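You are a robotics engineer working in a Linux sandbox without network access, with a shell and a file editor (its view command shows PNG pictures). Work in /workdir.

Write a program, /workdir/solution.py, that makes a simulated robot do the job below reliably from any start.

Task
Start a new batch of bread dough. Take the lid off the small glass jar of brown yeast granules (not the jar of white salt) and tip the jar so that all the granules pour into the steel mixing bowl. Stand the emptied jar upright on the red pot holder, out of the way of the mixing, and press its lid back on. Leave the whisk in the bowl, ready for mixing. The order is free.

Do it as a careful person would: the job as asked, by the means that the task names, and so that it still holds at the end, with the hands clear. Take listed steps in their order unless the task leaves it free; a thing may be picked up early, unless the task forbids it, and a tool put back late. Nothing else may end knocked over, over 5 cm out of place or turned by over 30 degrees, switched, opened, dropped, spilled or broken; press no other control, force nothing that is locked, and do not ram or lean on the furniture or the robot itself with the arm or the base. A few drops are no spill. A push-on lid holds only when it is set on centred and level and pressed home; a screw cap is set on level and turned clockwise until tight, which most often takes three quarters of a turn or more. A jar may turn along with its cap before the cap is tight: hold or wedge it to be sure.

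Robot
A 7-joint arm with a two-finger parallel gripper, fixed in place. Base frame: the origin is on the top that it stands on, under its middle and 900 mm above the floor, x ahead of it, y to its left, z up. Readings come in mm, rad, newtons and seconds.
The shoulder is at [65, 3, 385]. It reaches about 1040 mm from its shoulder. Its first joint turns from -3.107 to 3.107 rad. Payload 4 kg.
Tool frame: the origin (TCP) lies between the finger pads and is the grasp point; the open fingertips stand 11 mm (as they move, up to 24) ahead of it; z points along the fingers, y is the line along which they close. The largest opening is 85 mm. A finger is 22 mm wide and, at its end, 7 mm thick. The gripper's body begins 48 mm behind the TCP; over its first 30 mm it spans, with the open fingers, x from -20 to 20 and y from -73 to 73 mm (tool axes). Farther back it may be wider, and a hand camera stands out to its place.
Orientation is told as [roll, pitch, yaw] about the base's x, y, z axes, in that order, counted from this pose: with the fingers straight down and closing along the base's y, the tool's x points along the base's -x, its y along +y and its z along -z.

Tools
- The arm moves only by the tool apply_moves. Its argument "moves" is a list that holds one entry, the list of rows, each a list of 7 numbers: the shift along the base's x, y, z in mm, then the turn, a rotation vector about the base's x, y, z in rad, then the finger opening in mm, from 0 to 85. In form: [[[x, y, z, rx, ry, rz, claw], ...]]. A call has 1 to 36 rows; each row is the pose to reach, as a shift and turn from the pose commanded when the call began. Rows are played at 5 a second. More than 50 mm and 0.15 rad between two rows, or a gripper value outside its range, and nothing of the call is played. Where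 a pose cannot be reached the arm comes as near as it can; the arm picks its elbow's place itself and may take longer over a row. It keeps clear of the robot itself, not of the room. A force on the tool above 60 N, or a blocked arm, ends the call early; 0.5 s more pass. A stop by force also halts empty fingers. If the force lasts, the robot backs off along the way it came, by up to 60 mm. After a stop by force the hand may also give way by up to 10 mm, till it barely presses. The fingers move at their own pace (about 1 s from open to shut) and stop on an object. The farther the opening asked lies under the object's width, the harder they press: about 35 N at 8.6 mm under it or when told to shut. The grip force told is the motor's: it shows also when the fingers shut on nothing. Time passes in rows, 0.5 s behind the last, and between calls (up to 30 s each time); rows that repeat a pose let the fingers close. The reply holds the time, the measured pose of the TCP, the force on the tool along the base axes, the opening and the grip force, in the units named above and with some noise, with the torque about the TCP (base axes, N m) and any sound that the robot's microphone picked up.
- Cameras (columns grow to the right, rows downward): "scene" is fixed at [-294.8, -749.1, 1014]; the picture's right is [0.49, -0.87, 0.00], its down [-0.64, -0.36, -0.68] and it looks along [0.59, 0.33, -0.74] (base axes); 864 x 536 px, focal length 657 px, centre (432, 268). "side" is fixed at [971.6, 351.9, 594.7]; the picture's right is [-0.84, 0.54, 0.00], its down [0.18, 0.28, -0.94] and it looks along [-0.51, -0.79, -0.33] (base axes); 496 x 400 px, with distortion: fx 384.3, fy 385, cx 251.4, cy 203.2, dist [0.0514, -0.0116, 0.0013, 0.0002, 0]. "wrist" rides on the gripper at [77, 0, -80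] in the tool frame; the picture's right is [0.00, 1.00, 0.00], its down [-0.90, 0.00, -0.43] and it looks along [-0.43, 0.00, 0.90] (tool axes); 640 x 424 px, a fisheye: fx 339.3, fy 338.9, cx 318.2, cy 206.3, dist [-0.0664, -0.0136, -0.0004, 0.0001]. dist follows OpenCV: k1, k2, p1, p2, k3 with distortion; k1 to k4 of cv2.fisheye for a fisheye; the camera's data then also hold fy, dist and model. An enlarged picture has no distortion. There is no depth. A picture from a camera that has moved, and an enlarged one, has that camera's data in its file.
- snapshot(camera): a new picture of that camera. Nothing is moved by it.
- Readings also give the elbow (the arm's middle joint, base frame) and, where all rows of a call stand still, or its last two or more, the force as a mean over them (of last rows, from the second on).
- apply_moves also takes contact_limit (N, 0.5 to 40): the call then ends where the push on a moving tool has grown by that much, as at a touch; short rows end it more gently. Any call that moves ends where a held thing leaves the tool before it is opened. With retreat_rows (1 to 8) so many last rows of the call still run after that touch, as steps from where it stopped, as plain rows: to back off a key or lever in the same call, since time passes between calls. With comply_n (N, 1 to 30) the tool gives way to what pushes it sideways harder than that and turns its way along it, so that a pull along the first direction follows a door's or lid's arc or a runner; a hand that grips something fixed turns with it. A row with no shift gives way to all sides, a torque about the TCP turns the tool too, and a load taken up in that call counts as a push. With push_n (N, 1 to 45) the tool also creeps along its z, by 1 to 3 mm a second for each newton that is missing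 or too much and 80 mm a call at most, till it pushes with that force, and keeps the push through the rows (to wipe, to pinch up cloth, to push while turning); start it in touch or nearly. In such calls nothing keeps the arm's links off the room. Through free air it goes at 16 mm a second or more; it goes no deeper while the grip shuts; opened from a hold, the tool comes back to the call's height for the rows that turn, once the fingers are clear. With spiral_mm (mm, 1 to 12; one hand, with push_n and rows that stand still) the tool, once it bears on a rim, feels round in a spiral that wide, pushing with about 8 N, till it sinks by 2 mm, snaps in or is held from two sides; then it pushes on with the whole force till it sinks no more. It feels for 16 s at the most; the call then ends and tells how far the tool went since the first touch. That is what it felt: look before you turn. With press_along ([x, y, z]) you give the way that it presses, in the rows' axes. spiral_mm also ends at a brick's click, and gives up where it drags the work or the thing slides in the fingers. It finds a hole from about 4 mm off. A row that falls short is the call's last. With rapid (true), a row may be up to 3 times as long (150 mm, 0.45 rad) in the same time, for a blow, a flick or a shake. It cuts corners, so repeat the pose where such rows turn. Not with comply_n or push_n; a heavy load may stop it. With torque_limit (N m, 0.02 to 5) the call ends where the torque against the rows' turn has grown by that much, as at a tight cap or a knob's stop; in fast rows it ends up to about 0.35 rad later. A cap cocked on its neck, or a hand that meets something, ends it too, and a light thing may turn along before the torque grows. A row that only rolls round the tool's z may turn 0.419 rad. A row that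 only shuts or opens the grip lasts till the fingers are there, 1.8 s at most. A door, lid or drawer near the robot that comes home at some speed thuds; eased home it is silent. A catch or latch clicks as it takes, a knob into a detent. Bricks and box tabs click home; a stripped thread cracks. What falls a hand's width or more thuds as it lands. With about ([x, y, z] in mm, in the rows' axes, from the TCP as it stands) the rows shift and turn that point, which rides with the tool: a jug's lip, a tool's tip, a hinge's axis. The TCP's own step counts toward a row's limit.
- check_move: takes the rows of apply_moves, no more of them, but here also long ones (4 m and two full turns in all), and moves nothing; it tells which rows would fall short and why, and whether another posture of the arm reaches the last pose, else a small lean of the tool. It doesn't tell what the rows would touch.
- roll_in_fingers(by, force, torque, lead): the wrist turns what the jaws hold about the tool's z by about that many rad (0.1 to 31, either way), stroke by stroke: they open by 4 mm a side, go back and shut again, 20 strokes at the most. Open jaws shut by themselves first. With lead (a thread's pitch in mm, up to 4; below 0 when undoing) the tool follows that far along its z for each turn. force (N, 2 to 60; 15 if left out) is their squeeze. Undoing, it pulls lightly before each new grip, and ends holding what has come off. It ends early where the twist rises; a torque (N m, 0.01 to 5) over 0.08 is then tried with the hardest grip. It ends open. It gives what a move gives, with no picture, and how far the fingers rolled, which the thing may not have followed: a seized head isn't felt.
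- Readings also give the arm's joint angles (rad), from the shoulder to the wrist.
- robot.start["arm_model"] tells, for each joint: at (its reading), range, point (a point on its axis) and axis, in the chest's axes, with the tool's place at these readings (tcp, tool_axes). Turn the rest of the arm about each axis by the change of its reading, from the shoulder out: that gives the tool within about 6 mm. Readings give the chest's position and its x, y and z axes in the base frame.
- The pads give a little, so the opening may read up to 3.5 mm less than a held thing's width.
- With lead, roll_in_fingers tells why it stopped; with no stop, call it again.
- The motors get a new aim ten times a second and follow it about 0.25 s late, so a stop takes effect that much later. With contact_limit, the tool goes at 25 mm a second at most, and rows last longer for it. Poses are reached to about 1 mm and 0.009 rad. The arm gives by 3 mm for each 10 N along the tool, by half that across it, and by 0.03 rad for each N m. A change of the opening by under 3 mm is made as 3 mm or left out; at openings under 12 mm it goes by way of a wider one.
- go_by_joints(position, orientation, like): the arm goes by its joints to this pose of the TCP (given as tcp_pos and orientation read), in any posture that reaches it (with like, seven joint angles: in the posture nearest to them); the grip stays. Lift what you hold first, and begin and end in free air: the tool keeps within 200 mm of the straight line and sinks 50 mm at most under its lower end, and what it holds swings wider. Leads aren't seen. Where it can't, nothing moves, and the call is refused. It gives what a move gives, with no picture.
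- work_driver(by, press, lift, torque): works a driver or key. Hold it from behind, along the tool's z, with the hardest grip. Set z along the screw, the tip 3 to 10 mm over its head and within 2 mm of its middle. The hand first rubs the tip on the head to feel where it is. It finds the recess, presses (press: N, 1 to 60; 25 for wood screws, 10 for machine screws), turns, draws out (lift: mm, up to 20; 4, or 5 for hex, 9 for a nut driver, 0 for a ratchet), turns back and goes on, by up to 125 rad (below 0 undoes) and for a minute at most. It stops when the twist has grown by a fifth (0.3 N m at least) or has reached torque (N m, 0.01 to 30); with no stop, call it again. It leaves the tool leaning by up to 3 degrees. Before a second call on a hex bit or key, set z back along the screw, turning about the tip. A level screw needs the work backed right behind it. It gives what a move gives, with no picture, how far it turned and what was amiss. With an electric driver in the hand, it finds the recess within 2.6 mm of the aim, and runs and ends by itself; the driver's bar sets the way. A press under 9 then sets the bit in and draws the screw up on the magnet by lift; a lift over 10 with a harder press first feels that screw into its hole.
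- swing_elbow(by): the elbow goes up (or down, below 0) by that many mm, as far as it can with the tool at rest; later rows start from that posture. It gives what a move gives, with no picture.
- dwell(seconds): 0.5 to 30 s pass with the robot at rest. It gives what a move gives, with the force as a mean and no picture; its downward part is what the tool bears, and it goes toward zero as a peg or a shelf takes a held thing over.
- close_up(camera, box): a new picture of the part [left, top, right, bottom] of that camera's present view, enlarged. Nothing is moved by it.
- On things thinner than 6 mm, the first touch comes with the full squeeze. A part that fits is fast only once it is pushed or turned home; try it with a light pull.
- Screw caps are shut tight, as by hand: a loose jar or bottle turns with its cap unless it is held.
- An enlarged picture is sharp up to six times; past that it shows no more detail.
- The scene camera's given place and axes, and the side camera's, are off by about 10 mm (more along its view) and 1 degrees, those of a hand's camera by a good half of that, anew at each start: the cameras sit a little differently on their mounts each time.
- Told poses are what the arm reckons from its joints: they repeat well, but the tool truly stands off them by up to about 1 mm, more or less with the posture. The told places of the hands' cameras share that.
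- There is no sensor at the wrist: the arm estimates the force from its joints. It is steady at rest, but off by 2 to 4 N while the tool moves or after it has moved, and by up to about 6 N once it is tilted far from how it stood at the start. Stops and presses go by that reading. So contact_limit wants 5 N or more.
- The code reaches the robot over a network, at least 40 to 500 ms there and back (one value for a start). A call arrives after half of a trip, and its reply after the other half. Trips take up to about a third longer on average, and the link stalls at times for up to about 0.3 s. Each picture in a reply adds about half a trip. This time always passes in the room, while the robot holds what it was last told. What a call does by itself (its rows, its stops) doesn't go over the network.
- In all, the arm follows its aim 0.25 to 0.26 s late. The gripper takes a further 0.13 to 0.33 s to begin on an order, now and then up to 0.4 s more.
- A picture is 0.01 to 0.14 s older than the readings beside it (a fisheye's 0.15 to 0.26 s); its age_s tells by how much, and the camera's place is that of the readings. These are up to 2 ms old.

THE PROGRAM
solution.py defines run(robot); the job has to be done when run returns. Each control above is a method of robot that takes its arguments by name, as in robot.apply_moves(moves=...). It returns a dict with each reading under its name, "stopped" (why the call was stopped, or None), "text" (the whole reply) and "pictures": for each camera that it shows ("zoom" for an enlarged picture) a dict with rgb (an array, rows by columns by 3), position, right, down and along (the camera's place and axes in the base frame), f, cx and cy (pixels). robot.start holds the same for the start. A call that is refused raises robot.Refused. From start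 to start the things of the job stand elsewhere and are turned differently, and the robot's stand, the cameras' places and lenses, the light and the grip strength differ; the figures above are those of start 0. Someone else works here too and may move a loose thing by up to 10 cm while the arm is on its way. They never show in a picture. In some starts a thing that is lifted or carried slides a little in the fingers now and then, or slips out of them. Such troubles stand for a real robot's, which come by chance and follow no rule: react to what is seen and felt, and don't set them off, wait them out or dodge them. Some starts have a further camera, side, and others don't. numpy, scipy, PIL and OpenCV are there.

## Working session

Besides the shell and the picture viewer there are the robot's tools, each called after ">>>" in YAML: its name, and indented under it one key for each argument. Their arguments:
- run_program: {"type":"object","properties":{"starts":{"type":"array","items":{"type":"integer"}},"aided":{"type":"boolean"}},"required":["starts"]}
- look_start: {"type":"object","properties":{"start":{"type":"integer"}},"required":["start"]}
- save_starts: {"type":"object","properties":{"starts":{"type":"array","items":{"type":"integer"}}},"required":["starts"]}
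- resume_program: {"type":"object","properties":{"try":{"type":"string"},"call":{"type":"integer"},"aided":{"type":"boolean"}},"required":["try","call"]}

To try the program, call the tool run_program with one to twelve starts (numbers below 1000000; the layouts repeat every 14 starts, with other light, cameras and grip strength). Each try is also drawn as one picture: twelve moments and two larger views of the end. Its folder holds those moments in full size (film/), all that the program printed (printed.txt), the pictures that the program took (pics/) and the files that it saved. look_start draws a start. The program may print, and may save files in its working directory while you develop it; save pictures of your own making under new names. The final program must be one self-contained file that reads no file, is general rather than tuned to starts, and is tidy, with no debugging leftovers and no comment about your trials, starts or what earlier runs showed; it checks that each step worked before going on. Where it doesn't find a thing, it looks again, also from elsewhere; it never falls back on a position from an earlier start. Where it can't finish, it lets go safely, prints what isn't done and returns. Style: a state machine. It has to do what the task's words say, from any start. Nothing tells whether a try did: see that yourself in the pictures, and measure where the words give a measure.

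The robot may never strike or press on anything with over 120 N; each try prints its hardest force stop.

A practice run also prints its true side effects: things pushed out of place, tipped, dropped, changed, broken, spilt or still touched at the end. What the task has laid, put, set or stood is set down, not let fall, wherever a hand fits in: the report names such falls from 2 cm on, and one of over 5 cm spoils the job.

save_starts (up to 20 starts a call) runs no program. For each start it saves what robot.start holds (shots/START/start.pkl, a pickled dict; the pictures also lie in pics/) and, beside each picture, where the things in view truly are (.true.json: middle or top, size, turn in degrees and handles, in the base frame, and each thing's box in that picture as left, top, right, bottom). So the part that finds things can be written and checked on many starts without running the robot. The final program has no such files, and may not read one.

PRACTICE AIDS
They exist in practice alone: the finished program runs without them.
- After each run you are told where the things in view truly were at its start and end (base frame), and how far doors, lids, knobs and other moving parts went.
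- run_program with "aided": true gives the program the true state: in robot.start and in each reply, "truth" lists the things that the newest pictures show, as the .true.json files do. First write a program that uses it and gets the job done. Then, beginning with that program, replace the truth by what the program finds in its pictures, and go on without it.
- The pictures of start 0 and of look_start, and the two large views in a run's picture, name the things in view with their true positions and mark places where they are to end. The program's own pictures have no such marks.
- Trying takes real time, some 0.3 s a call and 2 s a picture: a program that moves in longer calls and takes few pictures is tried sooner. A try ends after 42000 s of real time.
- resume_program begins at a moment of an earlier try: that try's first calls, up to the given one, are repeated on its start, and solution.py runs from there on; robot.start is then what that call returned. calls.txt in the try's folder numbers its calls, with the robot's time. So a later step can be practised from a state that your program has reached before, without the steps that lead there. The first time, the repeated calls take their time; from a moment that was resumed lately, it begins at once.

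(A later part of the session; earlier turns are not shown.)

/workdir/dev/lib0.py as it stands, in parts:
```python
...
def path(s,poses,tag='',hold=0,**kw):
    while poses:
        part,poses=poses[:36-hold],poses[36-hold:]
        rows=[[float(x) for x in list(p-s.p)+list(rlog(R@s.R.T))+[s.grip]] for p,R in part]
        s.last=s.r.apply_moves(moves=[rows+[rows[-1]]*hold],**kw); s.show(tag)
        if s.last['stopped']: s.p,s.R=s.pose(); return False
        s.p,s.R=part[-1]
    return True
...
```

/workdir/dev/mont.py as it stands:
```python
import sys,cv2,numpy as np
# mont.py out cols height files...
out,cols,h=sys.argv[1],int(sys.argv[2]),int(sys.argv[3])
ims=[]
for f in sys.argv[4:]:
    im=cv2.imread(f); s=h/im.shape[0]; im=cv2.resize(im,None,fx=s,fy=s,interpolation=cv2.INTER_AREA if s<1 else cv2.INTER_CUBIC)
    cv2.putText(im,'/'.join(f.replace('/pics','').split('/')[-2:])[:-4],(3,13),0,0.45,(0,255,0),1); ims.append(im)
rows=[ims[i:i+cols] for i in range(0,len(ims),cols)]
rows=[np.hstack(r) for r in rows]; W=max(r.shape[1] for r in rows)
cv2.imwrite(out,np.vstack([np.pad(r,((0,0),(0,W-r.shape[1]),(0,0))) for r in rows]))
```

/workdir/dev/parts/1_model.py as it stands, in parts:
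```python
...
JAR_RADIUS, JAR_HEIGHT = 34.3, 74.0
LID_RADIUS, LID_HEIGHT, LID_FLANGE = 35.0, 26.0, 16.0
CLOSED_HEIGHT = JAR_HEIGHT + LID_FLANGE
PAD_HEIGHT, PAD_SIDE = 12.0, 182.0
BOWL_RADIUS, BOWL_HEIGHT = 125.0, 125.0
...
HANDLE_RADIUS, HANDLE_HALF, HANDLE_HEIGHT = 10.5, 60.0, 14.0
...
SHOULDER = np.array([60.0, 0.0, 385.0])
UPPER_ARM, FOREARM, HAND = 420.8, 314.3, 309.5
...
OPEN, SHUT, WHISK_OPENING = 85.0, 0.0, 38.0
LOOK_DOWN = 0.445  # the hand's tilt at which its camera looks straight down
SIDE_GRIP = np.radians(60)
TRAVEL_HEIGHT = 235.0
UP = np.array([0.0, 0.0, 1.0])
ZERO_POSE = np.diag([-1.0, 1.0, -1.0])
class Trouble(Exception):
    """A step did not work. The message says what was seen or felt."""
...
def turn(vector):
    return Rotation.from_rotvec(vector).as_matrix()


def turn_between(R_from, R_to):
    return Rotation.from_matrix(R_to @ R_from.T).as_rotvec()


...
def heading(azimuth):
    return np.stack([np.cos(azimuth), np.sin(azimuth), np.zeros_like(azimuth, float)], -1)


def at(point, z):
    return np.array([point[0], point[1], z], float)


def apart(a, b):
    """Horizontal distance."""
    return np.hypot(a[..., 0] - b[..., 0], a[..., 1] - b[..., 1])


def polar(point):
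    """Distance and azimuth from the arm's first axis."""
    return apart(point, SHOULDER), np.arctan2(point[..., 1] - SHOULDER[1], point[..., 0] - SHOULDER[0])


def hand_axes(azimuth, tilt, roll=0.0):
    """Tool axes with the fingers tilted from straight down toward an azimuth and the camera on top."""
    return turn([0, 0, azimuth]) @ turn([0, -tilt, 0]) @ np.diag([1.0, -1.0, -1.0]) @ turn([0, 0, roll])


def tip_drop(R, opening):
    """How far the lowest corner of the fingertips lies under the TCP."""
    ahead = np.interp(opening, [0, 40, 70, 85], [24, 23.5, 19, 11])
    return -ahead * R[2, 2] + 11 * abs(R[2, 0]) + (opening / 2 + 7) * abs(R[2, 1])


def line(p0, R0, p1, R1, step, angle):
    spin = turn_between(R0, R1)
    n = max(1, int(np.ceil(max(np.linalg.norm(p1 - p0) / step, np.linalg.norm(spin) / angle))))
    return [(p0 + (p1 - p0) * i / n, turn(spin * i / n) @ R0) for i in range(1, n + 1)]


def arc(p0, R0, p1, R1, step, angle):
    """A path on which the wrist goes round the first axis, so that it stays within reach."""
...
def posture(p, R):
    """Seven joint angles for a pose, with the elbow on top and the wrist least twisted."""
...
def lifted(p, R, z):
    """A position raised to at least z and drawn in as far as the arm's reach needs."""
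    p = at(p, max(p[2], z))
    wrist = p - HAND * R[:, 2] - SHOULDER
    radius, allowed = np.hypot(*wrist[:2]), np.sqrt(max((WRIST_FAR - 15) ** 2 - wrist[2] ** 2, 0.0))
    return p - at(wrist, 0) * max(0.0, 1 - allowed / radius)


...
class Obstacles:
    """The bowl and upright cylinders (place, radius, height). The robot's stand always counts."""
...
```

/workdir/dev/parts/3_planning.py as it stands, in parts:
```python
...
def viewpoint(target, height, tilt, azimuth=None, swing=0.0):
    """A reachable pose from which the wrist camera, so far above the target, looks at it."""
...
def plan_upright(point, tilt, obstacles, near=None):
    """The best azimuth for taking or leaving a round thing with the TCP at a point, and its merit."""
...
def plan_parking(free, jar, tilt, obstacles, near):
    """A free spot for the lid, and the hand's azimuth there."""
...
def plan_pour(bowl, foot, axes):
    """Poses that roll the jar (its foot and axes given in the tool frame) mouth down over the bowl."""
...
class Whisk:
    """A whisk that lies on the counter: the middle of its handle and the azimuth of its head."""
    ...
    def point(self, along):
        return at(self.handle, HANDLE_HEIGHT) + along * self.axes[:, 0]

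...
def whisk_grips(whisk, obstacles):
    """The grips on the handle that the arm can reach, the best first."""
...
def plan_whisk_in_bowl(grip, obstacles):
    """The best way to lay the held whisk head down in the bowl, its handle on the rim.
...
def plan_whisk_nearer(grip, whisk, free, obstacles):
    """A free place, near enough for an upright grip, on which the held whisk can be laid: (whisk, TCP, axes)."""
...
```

```bash
cd /workdir/dev/parts; cat > 2_vision.py <<'E'
# ---------------------------------------------------------------- pictures

@dataclass
class Sighting:
    place: np.ndarray
    azimuth: float = 0.0


class View:
    """A picture and its camera. A hand camera's mount error (shift, turn in the tool frame) is taken out."""

    def __init__(self, picture, tool=np.eye(3), mount=np.zeros(6)):
        self.picture, self.tool = picture, tool
        self.origin = np.array(picture["position"], float) + tool @ mount[:3]
        self.axes = turn(tool @ mount[3:]) @ np.column_stack([picture[k] for k in ("right", "down", "along")])

    def pixels(self, points):
        picture = self.picture
        x, y, z = np.moveaxis((points - self.origin) @ self.axes, -1, 0)
        if picture.get("model") == "fisheye":
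            off_axis = np.hypot(x, y) + 1e-9
            theta = np.minimum(np.arctan2(off_axis, z), 1.4)
            scale = theta * np.polyval([*picture["dist"][::-1], 1], theta**2) / off_axis
        else:
            scale = 1 / np.maximum(z, 1e-3)
        return picture["cx"] + picture["f"] * x * scale, picture["cy"] + picture.get("fy", picture["f"]) * y * scale

    def sample(self, points):
        """Colours at an array of points, and where the picture shows them."""
        rgb = np.asarray(self.picture["rgb"])
        u, v = (np.clip(c, -10, 5000).astype(np.float32) for c in self.pixels(points))
        seen = (u > 1) & (v > 1) & (u < rgb.shape[1] - 2) & (v < rgb.shape[0] - 2)
        if self.picture.get("model") == "fisheye":
            seen &= np.hypot(u - self.picture["cx"], v - self.picture["cy"]) < 0.93 * self.picture["f"]
        return cv2.remap(rgb.astype(np.float32), u, v, cv2.INTER_LINEAR, borderMode=cv2.BORDER_REPLICATE), seen

    def box(self, point, half):
        """The part of the picture round a point, for a close-up."""
        u, v = self.pixels(point)
        size = half * self.picture["f"] / np.linalg.norm(point - self.origin)
        rows, columns = np.shape(self.picture["rgb"])[:2]
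        return [int(max(u - size, 0)), int(max(v - size, 0)), int(min(u + size, columns)), int(min(v + size, rows))]


def grid(centre, half, mm, axes=np.eye(3)):
    """Points of a square on a plane (the first two axes), as rows by columns by 3."""
    steps = mm * np.arange(-round(half / mm), round(half / mm) + 1)
    return centre + steps[None, :, None] * axes[:, 0] + steps[:, None, None] * axes[:, 1]


def blur(image, sigma):
    return cv2.GaussianBlur(image, (0, 0), sigma)


def tint(image):
    """Red against green and green against blue, as logarithms, so that brightness drops out."""
    logs = np.log(image + 6)
    return np.stack([logs[..., 0] - logs[..., 1], logs[..., 1] - logs[..., 2]], -1)


def find_pad(view, centre, reach): pass
def find_bowl(view, centre, reach): pass
def find_lid(view, centre, reach): pass
def find_closed_jar(view, centre, reach): pass
def find_open_jar(view, centre, reach): pass
def find_whisk(view, centre, reach): pass
def granules_left(view, jar): pass
def whisk_lies_at(view, handle, axes): pass


class FreeWood:
    """Where the counter is bare wood, like that round a given place, and no known thing lies."""
    MM, HALF = 4.0, 440.0

    def __init__(self, view, place, posts):
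        self.points = grid(at(place, 0), self.HALF, self.MM)
        image, seen = view.sample(self.points)
        colour = tint(blur(image, 1.0))
        distance = apart(self.points, place)
        usual = np.median(colour[seen & (distance > 45) & (distance < 85)], 0)
        wood = seen & (np.linalg.norm(colour - usual, axis=-1) < 0.5 * np.linalg.norm(usual))
        wood = cv2.medianBlur(wood.astype(np.uint8), 5)
        for centre, radius, _ in posts:
            wood[apart(self.points, centre) < radius] = 0
        wood[[0, -1]] = wood[:, [0, -1]] = 0
        self.clear = self.MM * cv2.distanceTransform(wood, cv2.DIST_L2, 5)

    def room(self, places):
        """How far the places are from anything that is not bare wood."""
        cell = np.clip(np.rint((places - self.points[0, 0])[:, :2] / self.MM).astype(int), 0, len(self.clear) - 1)
        return self.clear[cell[:, 1], cell[:, 0]]

    def spots(self, room):
        return self.points[::3, ::3][self.clear[::3, ::3] > room]


def fit_mount(measures, lid):
    """The wrist camera's mount error and the misfit (mm), from several sightings of one lid."""
    def misfit(x):
        errors = [x[:3] / 20, x[3:6] / 0.035]
        for view, place in measures:
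            true = View(view.picture, view.tool, x[:6])
            errors.append((true.origin + true.axes @ view.axes.T @ (place - view.origin) - [*x[6:], lid[2]]) * [1, 1, 0.3])
        return np.concatenate(errors)

    fit = least_squares(misfit, np.r_[np.zeros(6), lid[:2]], x_scale=[1, 1, 1, 0.005, 0.005, 0.005, 1, 1])
    return fit.x[:6], np.abs(fit.fun[6:]).max()


E
cat > 4_job.py <<'E'


# ---------------------------------------------------------------- the arm

class Arm:
    """Moves in absolute poses, and what the hand feels and hears."""

    def __init__(self, robot):
        self.robot, self.reply = robot, robot.start
        self.grip = OPEN
        self.width = None  # of what is held
        self.taken_at = None
        self.sounds = ""

    @property
    def p(self):
        return np.array(self.reply["tcp_pos"], float)

    @property
    def R(self):
        return Rotation.from_euler("xyz", self.reply["orientation"]).as_matrix() @ ZERO_POSE

    def note(self, reply):
        self.reply = reply
        self.sounds += " ".join(part for part in reply["text"].splitlines() if part.startswith("heard"))
        if self.width and reply["opening"] < self.width - 9:
            self.width = None
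            raise Trouble("what was held has left the fingers")

    def play(self, poses, hold=0, may_touch=False, **options):
        """Follows poses. Returns whether it got to the end; a stop is trouble unless a touch is expected."""
        for first in range(0, len(poses), 22):
            rows = [[*(p - self.p), *turn_between(self.R, R), self.grip] for p, R in poses[first:first + 22]]
            rows += rows[-1:] * (hold if first + 22 >= len(poses) else 0)
            self.note(self.robot.apply_moves(moves=[np.array(rows).tolist()], **options))
            if self.reply["stopped"]:
                if may_touch:
                    return False
                raise Trouble(f"the arm was stopped: {self.reply['stopped']}")
        return True

    def straight(self, p, R=None, step=35.0, **options):
        return self.play(line(self.p, self.R, p, self.R if R is None else R, step, 0.11), **options)

    def lower(self, p, R, limit):
        """Goes slowly to a pose, but no further than a touch. Returns how far above the pose it ends."""
        self.straight(p, R, step=4.0, hold=1, may_touch=True, contact_limit=limit)
        return self.p[2] - p[2]

    def rise(self, z=TRAVEL_HEIGHT):
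        if self.p[2] < z - 5:
            self.straight(lifted(self.p, self.R, min(z, self.p[2] + 70)), step=20.0)
        if self.p[2] < z - 5:
            self.straight(lifted(self.p, self.R, z))

    def go(self, p, R, over=TRAVEL_HEIGHT, by_joints=False):
        """Goes to a pose in free air: directly if that is a short hop, else over all that is on the counter."""
        if by_joints or apart(p, self.p) > 150 or min(p[2], self.p[2]) < over - 85:
            self.rise(over)
            top = lifted(p, R, over)
            if self.width or not self.jump(top, R):
                self.play(arc(self.p, self.R, top, R, 30.0, 0.1))
        self.play(arc(self.p, self.R, p, R, 30.0, 0.1), hold=2)
        if np.linalg.norm(p - self.p) > 15:
            raise Trouble("the arm fell short of its aim")

    def jump(self, p, R):
        """Goes by the joints, which also brings the elbow back on top. Returns whether that was allowed."""
        orientation = Rotation.from_matrix(R @ ZERO_POSE.T).as_euler("xyz").tolist()
        try:
            self.note(self.robot.go_by_joints(position=p.tolist(), orientation=orientation, like=posture(p, R).tolist()))
        except self.robot.Refused:
            return False
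        return True

    def fingers(self, opening):
        self.grip, self.width = opening, None
        self.play([(self.p, self.R)], hold=2)

    def take(self, width):
        self.fingers(SHUT)
        if abs(self.reply["opening"] - width) > 5:
            raise Trouble(f"the fingers shut to {self.reply['opening']:.0f} mm, not to {width:.0f}")
        self.width, self.taken_at = width, (self.p, self.R)

    def let_go(self):
        """Opens, and draws the fingers clear without brushing what they held."""
        self.fingers(OPEN if self.reply["opening"] > 30 else WHISK_OPENING)
        self.straight(self.p + 45 * UP - 20 * self.R[:, 2], step=12.0)

    def put_back(self):
        p, R = self.taken_at
        self.go(lifted(p, R, p[2] + 70), R)
        self.straight(p + 15 * UP, R, step=15.0)
        self.lower(p - 4 * UP, R, 6)
        self.let_go()


# ---------------------------------------------------------------- the job

@dataclass
class Thing:
    name: str
    find: object  # find(view, centre, reach) gives a Sighting or None
    top: float  # the height at which it is seen
    distance: float  # of the camera for a close look
    place: np.ndarray = None
    azimuth: float = 0.0


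class Job:
    TRIES = 4
    # After trouble in a state: where to go on if the hand is empty, and where if the state is given up.
    # With its thing still in the hand, a state is simply tried again.
    AFTER_TROUBLE = {
        "survey": ("survey", "finish"),
        "calibrate": ("calibrate", "open_jar"),
        "open_jar": ("inspect_jar", "pick_whisk"),
        "park_lid": ("inspect_jar", "pick_whisk"),
        "inspect_jar": ("inspect_jar", "pick_whisk"),
        "grip_jar": ("grip_jar", "pick_whisk"),
        "pour": ("grip_jar", "pick_whisk"),
        "stand_jar": ("check_jar", "pick_whisk"),
        "check_jar": ("check_jar", "pick_whisk"),
        "fetch_lid": ("fetch_lid", "pick_whisk"),
        "set_lid": ("inspect_lid", "pick_whisk"),
        "inspect_lid": ("inspect_lid", "pick_whisk"),
        "press_lid": ("inspect_lid", "pick_whisk"),
        "pick_whisk": ("pick_whisk", "finish"),
        "lay_whisk_nearer": ("pick_whisk", "finish"),
        "place_whisk": ("check_whisk", "finish"),
        "check_whisk": ("pick_whisk", "finish"),
    }
    GOALS = {
        "poured": "the yeast is not all in the bowl",
        "stood": "the jar does not stand on the pot holder",
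        "closed": "the lid is not pressed back on",
        "whisk": "the whisk is not in the bowl",
    }
    # Length (mm) and added tilt of the quick lift that frees the lid, for one try after another.
    FLICKS = ((100, 0.0), (112, 0.12), (92, -0.1), (125, 0.2))

    def __init__(self, robot):
        self.robot, self.arm = robot, Arm(robot)
        self.mount = np.zeros(6)
        self.azimuth = 0.0  # in which the work lies
        self.closed_jar = Thing("yeast jar", find_closed_jar, CLOSED_HEIGHT, 200)
        self.jar = Thing("open jar", find_open_jar, JAR_HEIGHT, 210)
        self.lid = Thing("lid", find_lid, LID_HEIGHT, 240)
        self.bowl = Thing("bowl", find_bowl, BOWL_HEIGHT, 290)
        self.pad = Thing("pot holder", find_pad, PAD_HEIGHT, 360)
        self.whisk = Thing("whisk", find_whisk, HANDLE_HEIGHT + 4, 330)
        self.jar_in_hand = self.whisk_grip = self.whisk_goal = self.free = None
        self.done = set()
        self.visits, self.failures = Counter(), Counter()

    def run(self):
        state = "survey"
        while state != "finish":
            self.visits[state] += 1
            try:
                if self.visits[state] > 2 * self.TRIES:
                    raise Trouble("it does not get any further")
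                state = getattr(self, state)()
            except (Trouble, self.robot.Refused) as trouble:
                print(f"{state}: {trouble}")
                state = self.recover(state)
        self.finish()

    def recover(self, state):
        self.failures[state] += 1
        again, instead = self.AFTER_TROUBLE[state]
        give_up = self.failures[state] >= self.TRIES
        try:
            if self.arm.width and (give_up or state in ("open_jar", "grip_jar", "fetch_lid", "pick_whisk")):
                self.arm.put_back()
            elif not self.arm.width and self.arm.grip == SHUT and self.arm.reply["opening"] > 3:
                self.arm.let_go()
            self.arm.rise()
            if not self.arm.width:
                self.arm.fingers(OPEN)
        except (Trouble, self.robot.Refused) as trouble:
            print(f"{state}, on the way back: {trouble}")
        if give_up:
            return "finish" if self.arm.width else instead
        return state if self.arm.width else again

    def finish(self):
        try:
            if self.arm.width:
                self.arm.put_back()
            self.arm.rise(330)
        except (Trouble, self.robot.Refused) as trouble:
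            print(f"finish: {trouble}")
        undone = [text for goal, text in self.GOALS.items() if goal not in self.done]
        print("Not done: " + "; ".join(undone) + "." if undone else "The job is done.")

    # ------------------------------------------------------------ looking

    def wrist_view(self):
        return View(self.robot.snapshot(camera="wrist")["pictures"]["wrist"], self.arm.R, self.mount)

    def enlarged(self, view, point, half=55):
        picture = self.robot.close_up(camera="wrist", box=view.box(point, half))["pictures"]["zoom"]
        return View(picture, self.arm.R, self.mount)

    def look(self, target, distance, tilt=LOOK_DOWN, azimuth=None, swing=0.0, ahead=0.0):
        """A wrist picture of a target, which shows so far ahead of the middle, clear of what is held."""
        p, R = viewpoint(target, distance, tilt, azimuth, swing)
        self.arm.go(p - ahead * np.cross(UP, R[:, 1]), R)
        return self.wrist_view()

    def overview(self, tilt=LOOK_DOWN, offset=0.0):
        return self.look(at(SHOULDER + 660 * heading(self.azimuth + offset), 0), 600, tilt)

    def wide_views(self, tilt=LOOK_DOWN):
        yield self.overview(tilt)
        yield View(self.robot.snapshot(camera="scene")["pictures"]["scene"])
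        for offset in (-0.45, 0.45, -1.1, 1.1):
            yield self.overview(tilt, offset)

    def height_of(self, thing):
        on_pad = thing is not self.pad and thing.place is not None and self.on_pad(thing.place, 0)
        return thing.top + (PAD_HEIGHT if on_pad else 0.0)

    def on_pad(self, place, margin):
        if self.pad.place is None:
            return False
        return np.abs((place - self.pad.place) @ turn(self.pad.azimuth * UP))[:2].max() < PAD_SIDE / 2 - margin

    def spot(self, thing, view, centre=None, reach=130.0):
        """Looks for a thing in a view, round a centre or anywhere, and notes where it is."""
        if centre is None:
            centre, reach = at(SHOULDER + 450 * heading(self.azimuth), thing.top), 750.0
        found = thing.find(view, centre, reach)
        if found:
            thing.place, thing.azimuth = found.place, found.azimuth
        return found is not None

    def locate(self, thing, tilt=LOOK_DOWN, azimuth=None, ahead=0.0):
        """Finds a thing from close by: where it last was, else by way of wide views. Returns the close view."""
        wide = self.wide_views(tilt)
        misses = 0
        for _ in range(12):
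            if thing.place is not None and misses < 2:
                aim = at(thing.place, self.height_of(thing))
                view = self.look(aim, thing.distance + 70 * misses, tilt, azimuth, 0.5 * misses, ahead)
                if not self.spot(thing, view, aim):
                    misses += 1
                elif apart(thing.place, aim) < 0.08 * thing.distance:
                    return view
            elif any(self.spot(thing, view) for view in wide):
                misses = 0
            else:
                break
        raise Trouble(f"the {thing.name} is not to be seen")

    def measure(self, thing, view):
        """Makes the place of a thing that was just located exact, by a close-up."""
        centre = at(thing.place, self.height_of(thing))
        self.spot(thing, self.enlarged(view, centre), centre, 8.0)

    def obstacles(self, *things):
        posts = []
        for thing in things:
            if thing is self.whisk and thing.place is not None:
                posts += self.lying_whisk().posts()
            elif thing.place is not None:
                posts.append((thing.place, LID_RADIUS + 2, self.height_of(thing) + (LID_FLANGE if thing is self.jar else 0)))
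        return Obstacles(self.bowl.place, tuple(posts))

    def lying_whisk(self):
        return Whisk(self.whisk.place - 70 * heading(self.whisk.azimuth), self.whisk.azimuth)

    def map_free_wood(self, view, *things):
        posts = self.obstacles(*things).posts + ((self.bowl.place, BOWL_RADIUS, 0), (self.pad.place, PAD_SIDE / 2, 0))
        self.free = FreeWood(view, self.closed_jar.place, posts)

    # ------------------------------------------------------------ states: getting to know the scene

    def survey(self):
        scene = View(self.robot.snapshot(camera="scene")["pictures"]["scene"])
        for thing in (self.bowl, self.pad):
            if self.spot(thing, scene):
                self.azimuth = polar(thing.place)[1]
                break
        missing = [self.closed_jar, self.bowl, self.pad, self.whisk]
        for view in self.wide_views():
            missing = [thing for thing in missing if not self.spot(thing, view)]
            if all(thing is self.whisk for thing in missing):
                self.azimuth = polar(self.closed_jar.place)[1]
                self.map_free_wood(view, self.closed_jar, self.whisk)
                return "calibrate"
        raise Trouble("not to be seen: " + ", ".join(thing.name for thing in missing))

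    def calibrate(self):
        """The lid, seen from straight above in several ways, shows how the wrist camera really sits."""
        self.locate(self.closed_jar)
        lid = at(self.closed_jar.place, self.height_of(self.closed_jar))
        measures = []
        for distance, tilt, swing in ((200, LOOK_DOWN, -1.2), (380, LOOK_DOWN, 0), (200, LOOK_DOWN, 1.2), (200, 0.75, 0)):
            aim = lid + distance * np.tan(tilt - LOOK_DOWN) * heading(self.azimuth)
            view = self.enlarged(self.look(aim, distance, tilt, swing=swing), lid)
            found = find_lid(view, lid, 18.0)
            if not found:
                raise Trouble("the lid is no longer where it was")
            measures.append((view, found.place))
        mount, misfit = fit_mount(measures, lid)
        if misfit > 2.0:
            raise Trouble(f"the views of the lid disagree by {misfit:.1f} mm")
        self.mount = mount
        return "open_jar"

    # ------------------------------------------------------------ states: opening and pouring

    def open_jar(self):
        """The jar is too light to stay down in a slow pull, so the lid is lifted quickly."""
        arm = self.arm
        self.locate(self.closed_jar)
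        lid = at(self.closed_jar.place, self.height_of(self.closed_jar))
        self.jar.place = lid - LID_FLANGE * UP
        length, lean = self.FLICKS[self.failures["open_jar"] % len(self.FLICKS)]
        tilt = np.clip(np.arcsin(np.clip((polar(lid)[0] - 530) / HAND, 0, 1)), 0.3, 0.55) + lean
        azimuth, _ = plan_upright(lid, tilt, self.obstacles())
        R = hand_axes(azimuth, tilt)
        p = lid - 7 * UP - 12 * R[:, 2]
        arm.go(p + 70 * UP, R, by_joints=True)
        arm.straight(p + 30 * UP, R)
        if arm.lower(p, R, 8) > 4:
            raise Trouble("the fingers met something above the lid's edge")
        arm.take(2 * LID_RADIUS)
        arm.sounds = ""
        arm.straight(arm.p + length * UP, step=150.0, hold=2, rapid=True)
        if "pop" not in arm.sounds:
            arm.straight(arm.p - 95 * heading(azimuth), step=12.0, hold=2)
            if not find_open_jar(self.wrist_view(), self.jar.place, 40.0):
                raise Trouble("the lid has not come off")
        self.lid.place = arm.p
        return "park_lid"

    def park_lid(self):
        arm = self.arm
        held_azimuth = np.arctan2(arm.R[1, 2], arm.R[0, 2])
        tilt = np.arccos(-arm.taken_at[1][2, 2])
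        self.map_free_wood(self.overview(tilt), self.jar, self.whisk) if self.failures["park_lid"] else None
        spot, azimuth = plan_parking(self.free, self.jar.place, tilt, self.obstacles(self.jar, self.whisk), held_azimuth)
        R = hand_axes(azimuth, tilt)
        p = at(spot, LID_HEIGHT - 7) - 12 * R[:, 2]
        arm.go(at(p, 190), R)
        arm.straight(p + 18 * UP, R, step=25.0)
        if arm.lower(p - 5 * UP, R, 6) > 18:
            raise Trouble("something lies where the lid was to go")
        arm.let_go()
        self.lid.place = spot
        return "grip_jar"

    def inspect_jar(self):
        """After trouble with the lid: is it on the jar or off it?"""
        place = self.closed_jar.place
        view = self.look(at(place, JAR_HEIGHT), 260)
        if self.spot(self.closed_jar, view, at(place, self.height_of(self.closed_jar))) or self.jar.place is None:
            return "open_jar"
        self.spot(self.lid, view, at(place, LID_HEIGHT), 170.0)
        return "grip_jar"

    def grip_jar(self):
        arm = self.arm
        self.locate(self.jar)
        foot = at(self.jar.place, self.height_of(self.jar) - JAR_HEIGHT)
        azimuth, _ = plan_upright(foot + 46 * UP, SIDE_GRIP, self.obstacles(self.lid, self.whisk))
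        R = hand_axes(azimuth, SIDE_GRIP)
        p = foot + 44 * UP - 4 * R[:, 2]
        arm.go(p + 120 * UP - 25 * heading(azimuth), R, by_joints=True)
        arm.straight(p + 60 * UP - 18 * heading(azimuth), R)
        if arm.lower(p, R, 8) > 5:
            raise Trouble("the fingers met something above the jar's side")
        arm.take(2 * JAR_RADIUS)
        self.jar_in_hand = R.T @ (foot - arm.p), R.T
        self.done.discard("stood")
        return "stand_jar" if "poured" in self.done else "pour"

    def pour(self):
        arm = self.arm
        self.locate(self.bowl, SIDE_GRIP)
        poses = plan_pour(self.bowl.place, *self.jar_in_hand)
        start, upright = poses[0]
        arm.go(at(start, max(start[2], 215)), upright)
        arm.straight(start, upright, step=15.0)
        try:
            arm.play(poses[1:], hold=6)
        finally:
            if arm.width:
                reached = np.argmin([np.linalg.norm(turn_between(arm.R, R)) for _, R in poses])
                arm.play(poses[reached::-2] + poses[:1])
        self.done.add("poured")
        return "stand_jar"

    # ------------------------------------------------------------ states: putting the jar away

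    def stand_jar(self):
        arm = self.arm
        self.jar.place = arm.p
        self.locate(self.pad, SIDE_GRIP)
        foot, _ = self.jar_in_hand
        plans = []
        for outward in (0, 12, 24):
            spot = at(self.pad.place + outward * heading(polar(self.pad.place)[1]), PAD_HEIGHT)
            near = np.arctan2(arm.R[1, 2], arm.R[0, 2])
            azimuth, merit = plan_upright(spot + 46 * UP, SIDE_GRIP, self.obstacles(self.lid), near)
            plans.append((merit + plan_upright(spot + 98 * UP, LOOK_DOWN, self.obstacles())[1] - outward / 2, spot, azimuth))
        merit, spot, azimuth = max(plans, key=lambda plan: plan[0])
        if not np.isfinite(merit):
            raise Trouble("the pot holder is out of reach")
        R = hand_axes(azimuth, SIDE_GRIP)
        p = spot - R @ foot
        arm.go(at(p, 175), R)
        arm.straight(p + 25 * UP, R, step=25.0)
        if arm.lower(p - 8 * UP, R, 6) > 30:
            raise Trouble("something lies on the pot holder")
        arm.let_go()
        self.jar.place = spot
        return "check_jar"

    def check_jar(self):
        view = self.locate(self.jar)
        self.spot(self.pad, view, at(self.pad.place, PAD_HEIGHT))
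        rim = at(self.jar.place, self.height_of(self.jar))
        if granules_left(self.enlarged(view, rim), rim):
            print("There are still granules in the jar.")
            self.done.discard("poured")
            if self.visits["pour"] < 3:
                return "grip_jar"
        if not self.on_pad(rim, JAR_RADIUS):
            print("The jar stands beside the pot holder or on its edge.")
            return "grip_jar"
        self.done.add("stood")
        return "fetch_lid"

    def fetch_lid(self):
        arm = self.arm
        self.locate(self.lid)
        top = at(self.lid.place, self.height_of(self.lid))
        azimuth, _ = plan_upright(top + 8 * UP, LOOK_DOWN, self.obstacles(self.jar, self.whisk))
        R = hand_axes(azimuth, LOOK_DOWN)
        p = top + (tip_drop(R, 2 * LID_RADIUS) - LID_FLANGE + 2.5) * UP - heading(azimuth)
        arm.go(at(p, 160), R)
        arm.straight(p + 28 * UP, R, step=25.0)
        if arm.lower(p, R, 8) > 4:
            raise Trouble("the fingers met something above the lid's edge")
        arm.take(2 * LID_RADIUS)
        self.lid_in_hand = R.T @ (top - arm.p)
        return "set_lid"

    def set_lid(self):
        arm = self.arm
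        near = np.arctan2(arm.R[1, 2], arm.R[0, 2])
        azimuth, _ = plan_upright(at(self.jar.place, 110), LOOK_DOWN, self.obstacles(), near)
        view = self.locate(self.jar, azimuth=azimuth, ahead=55.0)
        self.measure(self.jar, view)
        expected = arm.p + arm.R @ self.lid_in_hand
        found = find_lid(view, expected, 12.0)
        if not found:
            arm.put_back()
            raise Trouble("the lid has shifted in the fingers")
        offset = arm.R.T @ (found.place - arm.p)
        R = hand_axes(azimuth, LOOK_DOWN)
        top = at(self.jar.place, self.height_of(self.jar) + LID_FLANGE)
        p = top - R @ offset
        arm.go(p + 50 * UP, R)
        arm.straight(p + 18 * UP, R, step=12.0, hold=2)
        arm.sounds = ""
        if arm.lower(p - 3 * UP, R, 8) > 9:
            raise Trouble("the lid rests on the jar's rim")
        arm.let_go()
        return "inspect_lid"

    def inspect_lid(self):
        """Is the lid in the jar's mouth?"""
        top = at(self.jar.place, self.height_of(self.jar) + LID_FLANGE)
        found = find_lid(self.look(top, 200), top, 130.0)
        if not found:
            return "fetch_lid"
        self.lid.place = found.place
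        return "press_lid"

    def press_lid(self):
        arm = self.arm
        azimuth, _ = plan_upright(at(self.lid.place, 125), LOOK_DOWN, self.obstacles(), np.arctan2(arm.R[1, 2], arm.R[0, 2]))
        R = hand_axes(azimuth, LOOK_DOWN)
        p = at(self.lid.place, self.height_of(self.jar) + LID_FLANGE + tip_drop(R, SHUT))
        arm.go(p + 35 * UP, R)
        arm.fingers(SHUT)
        arm.straight(p + 10 * UP, R)
        arm.lower(p - 18 * UP, R, 28 if self.failures["press_lid"] == 0 else 40)
        arm.straight(p + 40 * UP, R, step=15.0)
        arm.fingers(OPEN)
        if "snap" not in arm.sounds:
            raise Trouble("the lid has not snapped in")
        self.done.add("closed")
        return "pick_whisk"

    # ------------------------------------------------------------ states: the whisk

    def pick_whisk(self):
        arm = self.arm
        view = self.overview()
        self.spot(self.bowl, view, at(self.bowl.place, BOWL_HEIGHT))
        self.map_free_wood(view, self.jar, self.lid)
        self.locate(self.whisk)
        whisk, obstacles = self.lying_whisk(), self.obstacles(self.jar)
        grips = whisk_grips(whisk, obstacles)
        plans = [(grip.merit + plan[0], grip) for grip in grips if (plan := plan_whisk_in_bowl(grip, obstacles))]
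        if plans:
            grip, state = max(plans, key=lambda plan: plan[0])[1], "place_whisk"
        else:
            state = "lay_whisk_nearer"
            for grip in grips[:6]:
                self.whisk_goal = plan_whisk_nearer(grip, whisk, self.free, obstacles)
                if self.whisk_goal:
                    break
            else:
                raise Trouble("there is no way to take the whisk to the bowl")
        arm.go(lifted(grip.p, grip.R, 160), grip.R, by_joints=True)
        arm.fingers(WHISK_OPENING)
        arm.straight(grip.p + 70 * UP, grip.R, step=25.0)
        arm.straight(grip.p + 30 * UP, grip.R, step=15.0, hold=2)
        if arm.lower(grip.p, grip.R, 8) > 5:
            raise Trouble("the fingers met something above the whisk's handle")
        arm.take(2 * HANDLE_RADIUS)
        self.whisk_grip = grip
        return state

    def lay_whisk_nearer(self):
        """A far bowl is reached only with an upright grip, which the arm manages only close by."""
        arm = self.arm
        whisk, p, R = self.whisk_goal
        arm.go(lifted(p, R, 160), R)
        arm.straight(p + 15 * UP, R, step=25.0)
        if arm.lower(p - 2 * UP, R, 6) > 12:
            raise Trouble("something lies where the whisk was to go")
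        arm.let_go()
        arm.rise(165)
        arm.fingers(OPEN)
        self.whisk.place, self.whisk.azimuth = whisk.point(70), whisk.azimuth
        return "pick_whisk"

    def place_whisk(self):
        arm = self.arm
        arm.rise(260)
        self.locate(self.bowl)
        plan = plan_whisk_in_bowl(self.whisk_grip, self.obstacles(self.jar))
        if not plan:
            arm.put_back()
            raise Trouble("the bowl cannot be reached with this grip")
        _, p, R, handle, axes = plan
        self.whisk_goal = handle, axes
        arm.go(lifted(p, R, p[2] + 150), R, over=p[2] + 150)
        arm.straight(p + 110 * UP, R, step=20.0)
        arm.straight(p + 30 * UP, R, step=15.0)
        if arm.lower(p, R, 7) > 20:
            raise Trouble("the whisk or the hand met something above the bowl")
        arm.fingers(WHISK_OPENING)
        arm.straight(arm.p + 10 * UP - 40 * R[:, 2], step=10.0)
        arm.rise(300)
        arm.fingers(OPEN)
        return "check_whisk"

    def check_whisk(self):
        view = self.look(at(self.bowl.place, BOWL_HEIGHT), 330)
        if not self.whisk_goal or not whisk_lies_at(view, *self.whisk_goal):
            raise Trouble("the whisk is not seen in the bowl")
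        self.done.add("whisk")
        return "finish"


def run(robot):
    Job(robot).run()
E
cat > ../build.sh <<'E'
#!/bin/sh
cd /workdir/dev; { cat parts/1_model.py; echo; echo; cat parts/2_vision.py parts/3_planning.py parts/4_job.py; } > job.py; python3 -c "import job"
E
chmod +x ../build.sh; ../build.sh
cat > ../aided.py <<'E'
# practice wrapper: finders answered from the truth, every look logged
import sys,pickle,os,time
sys.path.insert(0,'/workdir/dev')
import importlib, job as J
importlib.reload(J)
import numpy as np
np.set_printoptions(precision=1,suppress=True,linewidth=170)
USE_TRUTH=True
class Spy:
    def __init__(s,r): s.r=r; s.start=r.start; s.Refused=r.Refused; s.T={t['name']:t for t in r.start.get('truth',[])}; s.n=0
    def __getattr__(s,k):
        f=getattr(s.r,k)
        def g(**kw):
            s.n+=1
            r=f(**kw)
            if r.get('pictures'):
                for t in r.get('truth',[]): s.T[t['name']]=t
                for p in r['pictures'].values(): p['truth']=dict(s.T); p['fresh']=[t['name'] for t in r.get('truth',[])]; p['call']=s.n
            elif r['stopped'] or 'heard' in r['text']:
                print('   ',s.n,k,r['tcp_pos'],r['contact_force'],r['opening'],(r['stopped'] or '')[:90],[x for x in r['text'].split('\n') if 'heard' in x])
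            return r
        return g
def lid_top(T):
    j=T['dried yeast jar']['centre']
    if 'lid' in T: c=T['lid']['centre']; return np.array([c[0],c[1],c[2]+13.])
    return np.array([j[0],j[1],90.])
def run(robot):
    spy=Spy(robot); log=[]
    def true(kind,T,centre,reach):
        if kind=='find_pad': t=T['pot holder']; return J.Sighting(J.at(t['centre'],12),np.radians(t['yaw']))
        if kind=='find_bowl': return J.Sighting(J.at(T['steel mixing bowl']['centre'],125))
        if kind=='find_whisk':
            t=T['whisk']; a=np.radians(t['yaw']); return J.Sighting(np.array(t['handles'][0])+70*J.heading(a),a)
        if kind in('find_lid','find_closed_jar'):
            p=lid_top(T) if kind=='find_lid' or job.jar.place is not None else J.at(T['dried yeast jar']['centre'],90)
            return J.Sighting(p) if abs(p[2]-centre[2])<14 else None
        c=T['dried yeast jar']['centre']; return J.Sighting(J.at(c,c[2]+37))
    def patch(kind):
        real=getattr(J,kind)
        def f(view,centre,reach):
            T=view.picture['truth']; t=true(kind,T,centre,reach)
            log.append(dict(kind=kind,state=job.state,picture=view.picture,tool=view.tool,centre=centre,reach=reach,true=t and (t.place,t.azimuth),tcp=job.arm.p,mount=job.mount))
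            if USE_TRUTH: return t
            r=real(view,centre,reach)
            if (r is None)!=(t is None) or (r and J.apart(r.place,t.place)>(2.2 if reach<200 and kind not in('find_pad','find_bowl','find_whisk') else 15)): print('   DIFF',view.picture['call'],job.state,kind,reach,r,t)
            return r
        setattr(J,kind,f)
    for k in 'find_pad find_bowl find_lid find_closed_jar find_open_jar find_whisk'.split(): patch(k)
    def patch2(kind,answer):
        real=getattr(J,kind)
        def f(view,*a):
            log.append(dict(kind=kind,state=job.state,picture=view.picture,tool=view.tool,args=a,mount=job.mount)); return answer if USE_TRUTH else real(view,*a)
        setattr(J,kind,f)
    patch2('granules_left',False); patch2('whisk_lies_at',True)
    job=J.Job(spy); job.state=''
    def wrap(name):
        f=getattr(job,name)
        def g():
            job.state=name; print(name,spy.n,end=' | ')
            return f()
        setattr(job,name,g)
    for name in job.AFTER_TROUBLE: wrap(name)
    try: job.run()
    finally: pickle.dump(log,open('log.pkl','wb')); print('mount',job.mount*[1,1,1,57.3,57.3,57.3])
E
cp ../aided.py /workdir/solution.py
```

```text
(no output)
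```

>>> run_program:
  starts: [4]
  aided: true

```text
start 4: the program ran to its end; ended at 242 s after 131 calls; force stops 0; side effects: none; picture: runs/019_start4/film.png
truly, at the start (base frame, mm): dried yeast jar middle [700.0, 0.0, 37.0], turned 180.0 degrees; steel mixing bowl middle [950.0, -10.0, 63.0], turned 180.0 degrees; pot holder middle [423.0, 21.0, 6.0], turned -147.0 degrees; whisk middle [745.0, -230.0, 27.0], turned 180.0 degrees
truly, at the end (base frame, mm): dried yeast jar middle [424.0, 22.0, 48.0], turned -125.0 degrees; steel mixing bowl middle [950.0, -10.0, 63.0], turned 180.0 degrees; pot holder middle [423.0, 21.0, 6.0], turned -147.0 degrees; whisk middle [984.0, -27.0, 106.0], turned 151.0 degrees; kitchen scale middle [995.0, -250.0, 9.0], turned -177.0 degrees
truly, parts that move: kitchen scale tare button slides from 0 (shut) to 2 (open) mm: -0 at the start, -0 to -0 on the way, -0 at the end; middle bench cupboard drawer slides from 0 (shut) to 475 (open) mm: 0 at the start, 0 to 0 on the way, 0 at the end; top left bench unit drawer slides from 0 (shut) to 475 (open) mm: 0 at the start, 0 to 0 on the way, 0 at the end; second left bench unit drawer slides from 0 (shut) to 475 (open) mm: 0 at the start, 0 to 0 on the way, 0 at the end; dial turns from 0 (shut) to 355 (open) degrees: 0 at the start, 0 to 0 on the way, 0 at the end
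survey 0 | calibrate 4 | open_jar 18 |     27 apply_moves [695.5, -0.2, 194.9] [1.5, 0.3, 0.0] 69.9  ['heard: pop']
park_lid 27 |     30 apply_moves [580.3, 75.1, 30.6] [1.2, -0.4, 1.3] 69.9 stopped in row 7: the force on the tool changed by as much as was asked; the commanded pos []
grip_jar 32 | pour 43 | stand_jar 56 |     66 apply_moves [421.6, 17.5, 57.0] [0.5, 0.6, -2.7] 69.7 stopped in row 9: the force on the tool changed by as much as was asked; the commanded pos []
check_jar 68 | fetch_lid 74 | set_lid 82 |     91 apply_moves [423.0, 24.4, 110.9] [-0.5, 0.2, 3.9] 68.9 stopped in row 7: the force on the tool changed by as much as was asked; the commanded pos []
inspect_lid 93 | press_lid 95 |     99 apply_moves [425.2, 22.5, 126.7] [-0.5, -0.6, 2.8] 0.0 stopped in row 7: the force on the tool changed by as much as was asked; the commanded pos ['heard: snap']
pick_whisk 101 | place_whisk 115 | check_whisk 129 | The job is done.
mount [ 0. -0. -0. -0. -0.  0.]
```

View /workdir/runs/019_start4/film.png

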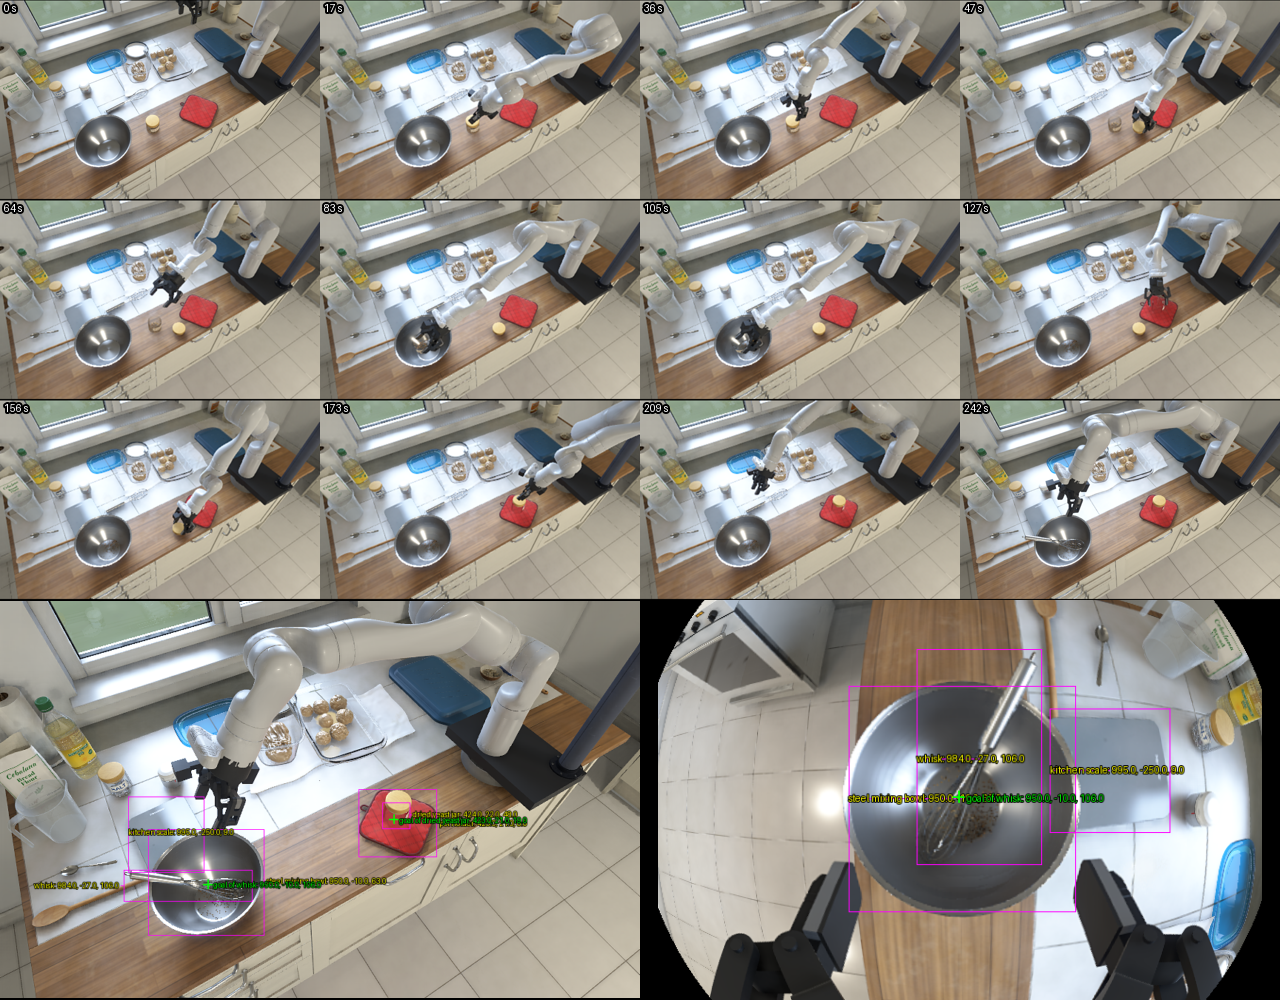

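```bash
cd /workdir; grep -m1 "commanded" runs/019_start4/printed.txt | head -c 400; python3 dev/mont.py /tmp/v/a.png 6 220 $(ls runs/019_start4/pics/*.png | grep -v 000_)
```

```text
park_lid 27 |     30 apply_moves [580.3, 75.1, 30.6] [1.2, -0.4, 1.3] 69.9 stopped in row 7: the force on the tool changed by as much as was asked; the commanded pos []
```

```bash
cd /workdir; python3 - <<'E'
s=open('dev/aided.py').read()
s=s.replace("print('   ',s.n,k,r['tcp_pos'],r['contact_force'],r['opening'],(r['stopped'] or '')[:90],[x for x in r['text'].split('\\n') if 'heard' in x])",
"st=r['stopped'] or ''; h=' '.join(x for x in r['text'].split('\\n') if 'heard' in x); print(f\"[{s.n} z{r['tcp_pos'][2]} {h}]\",end=' ') if 'as much as was asked' in st or not st else print('\\n  !!',s.n,k,r['tcp_pos'],r['contact_force'],r['opening'],st[:160],h)")
s=s.replace("print(name,spy.n,end=' | ')","print(name[:9],end=' ')")
open('dev/aided.py','w').write(s)
E
cp dev/aided.py solution.py
```

```text
(no output)
```

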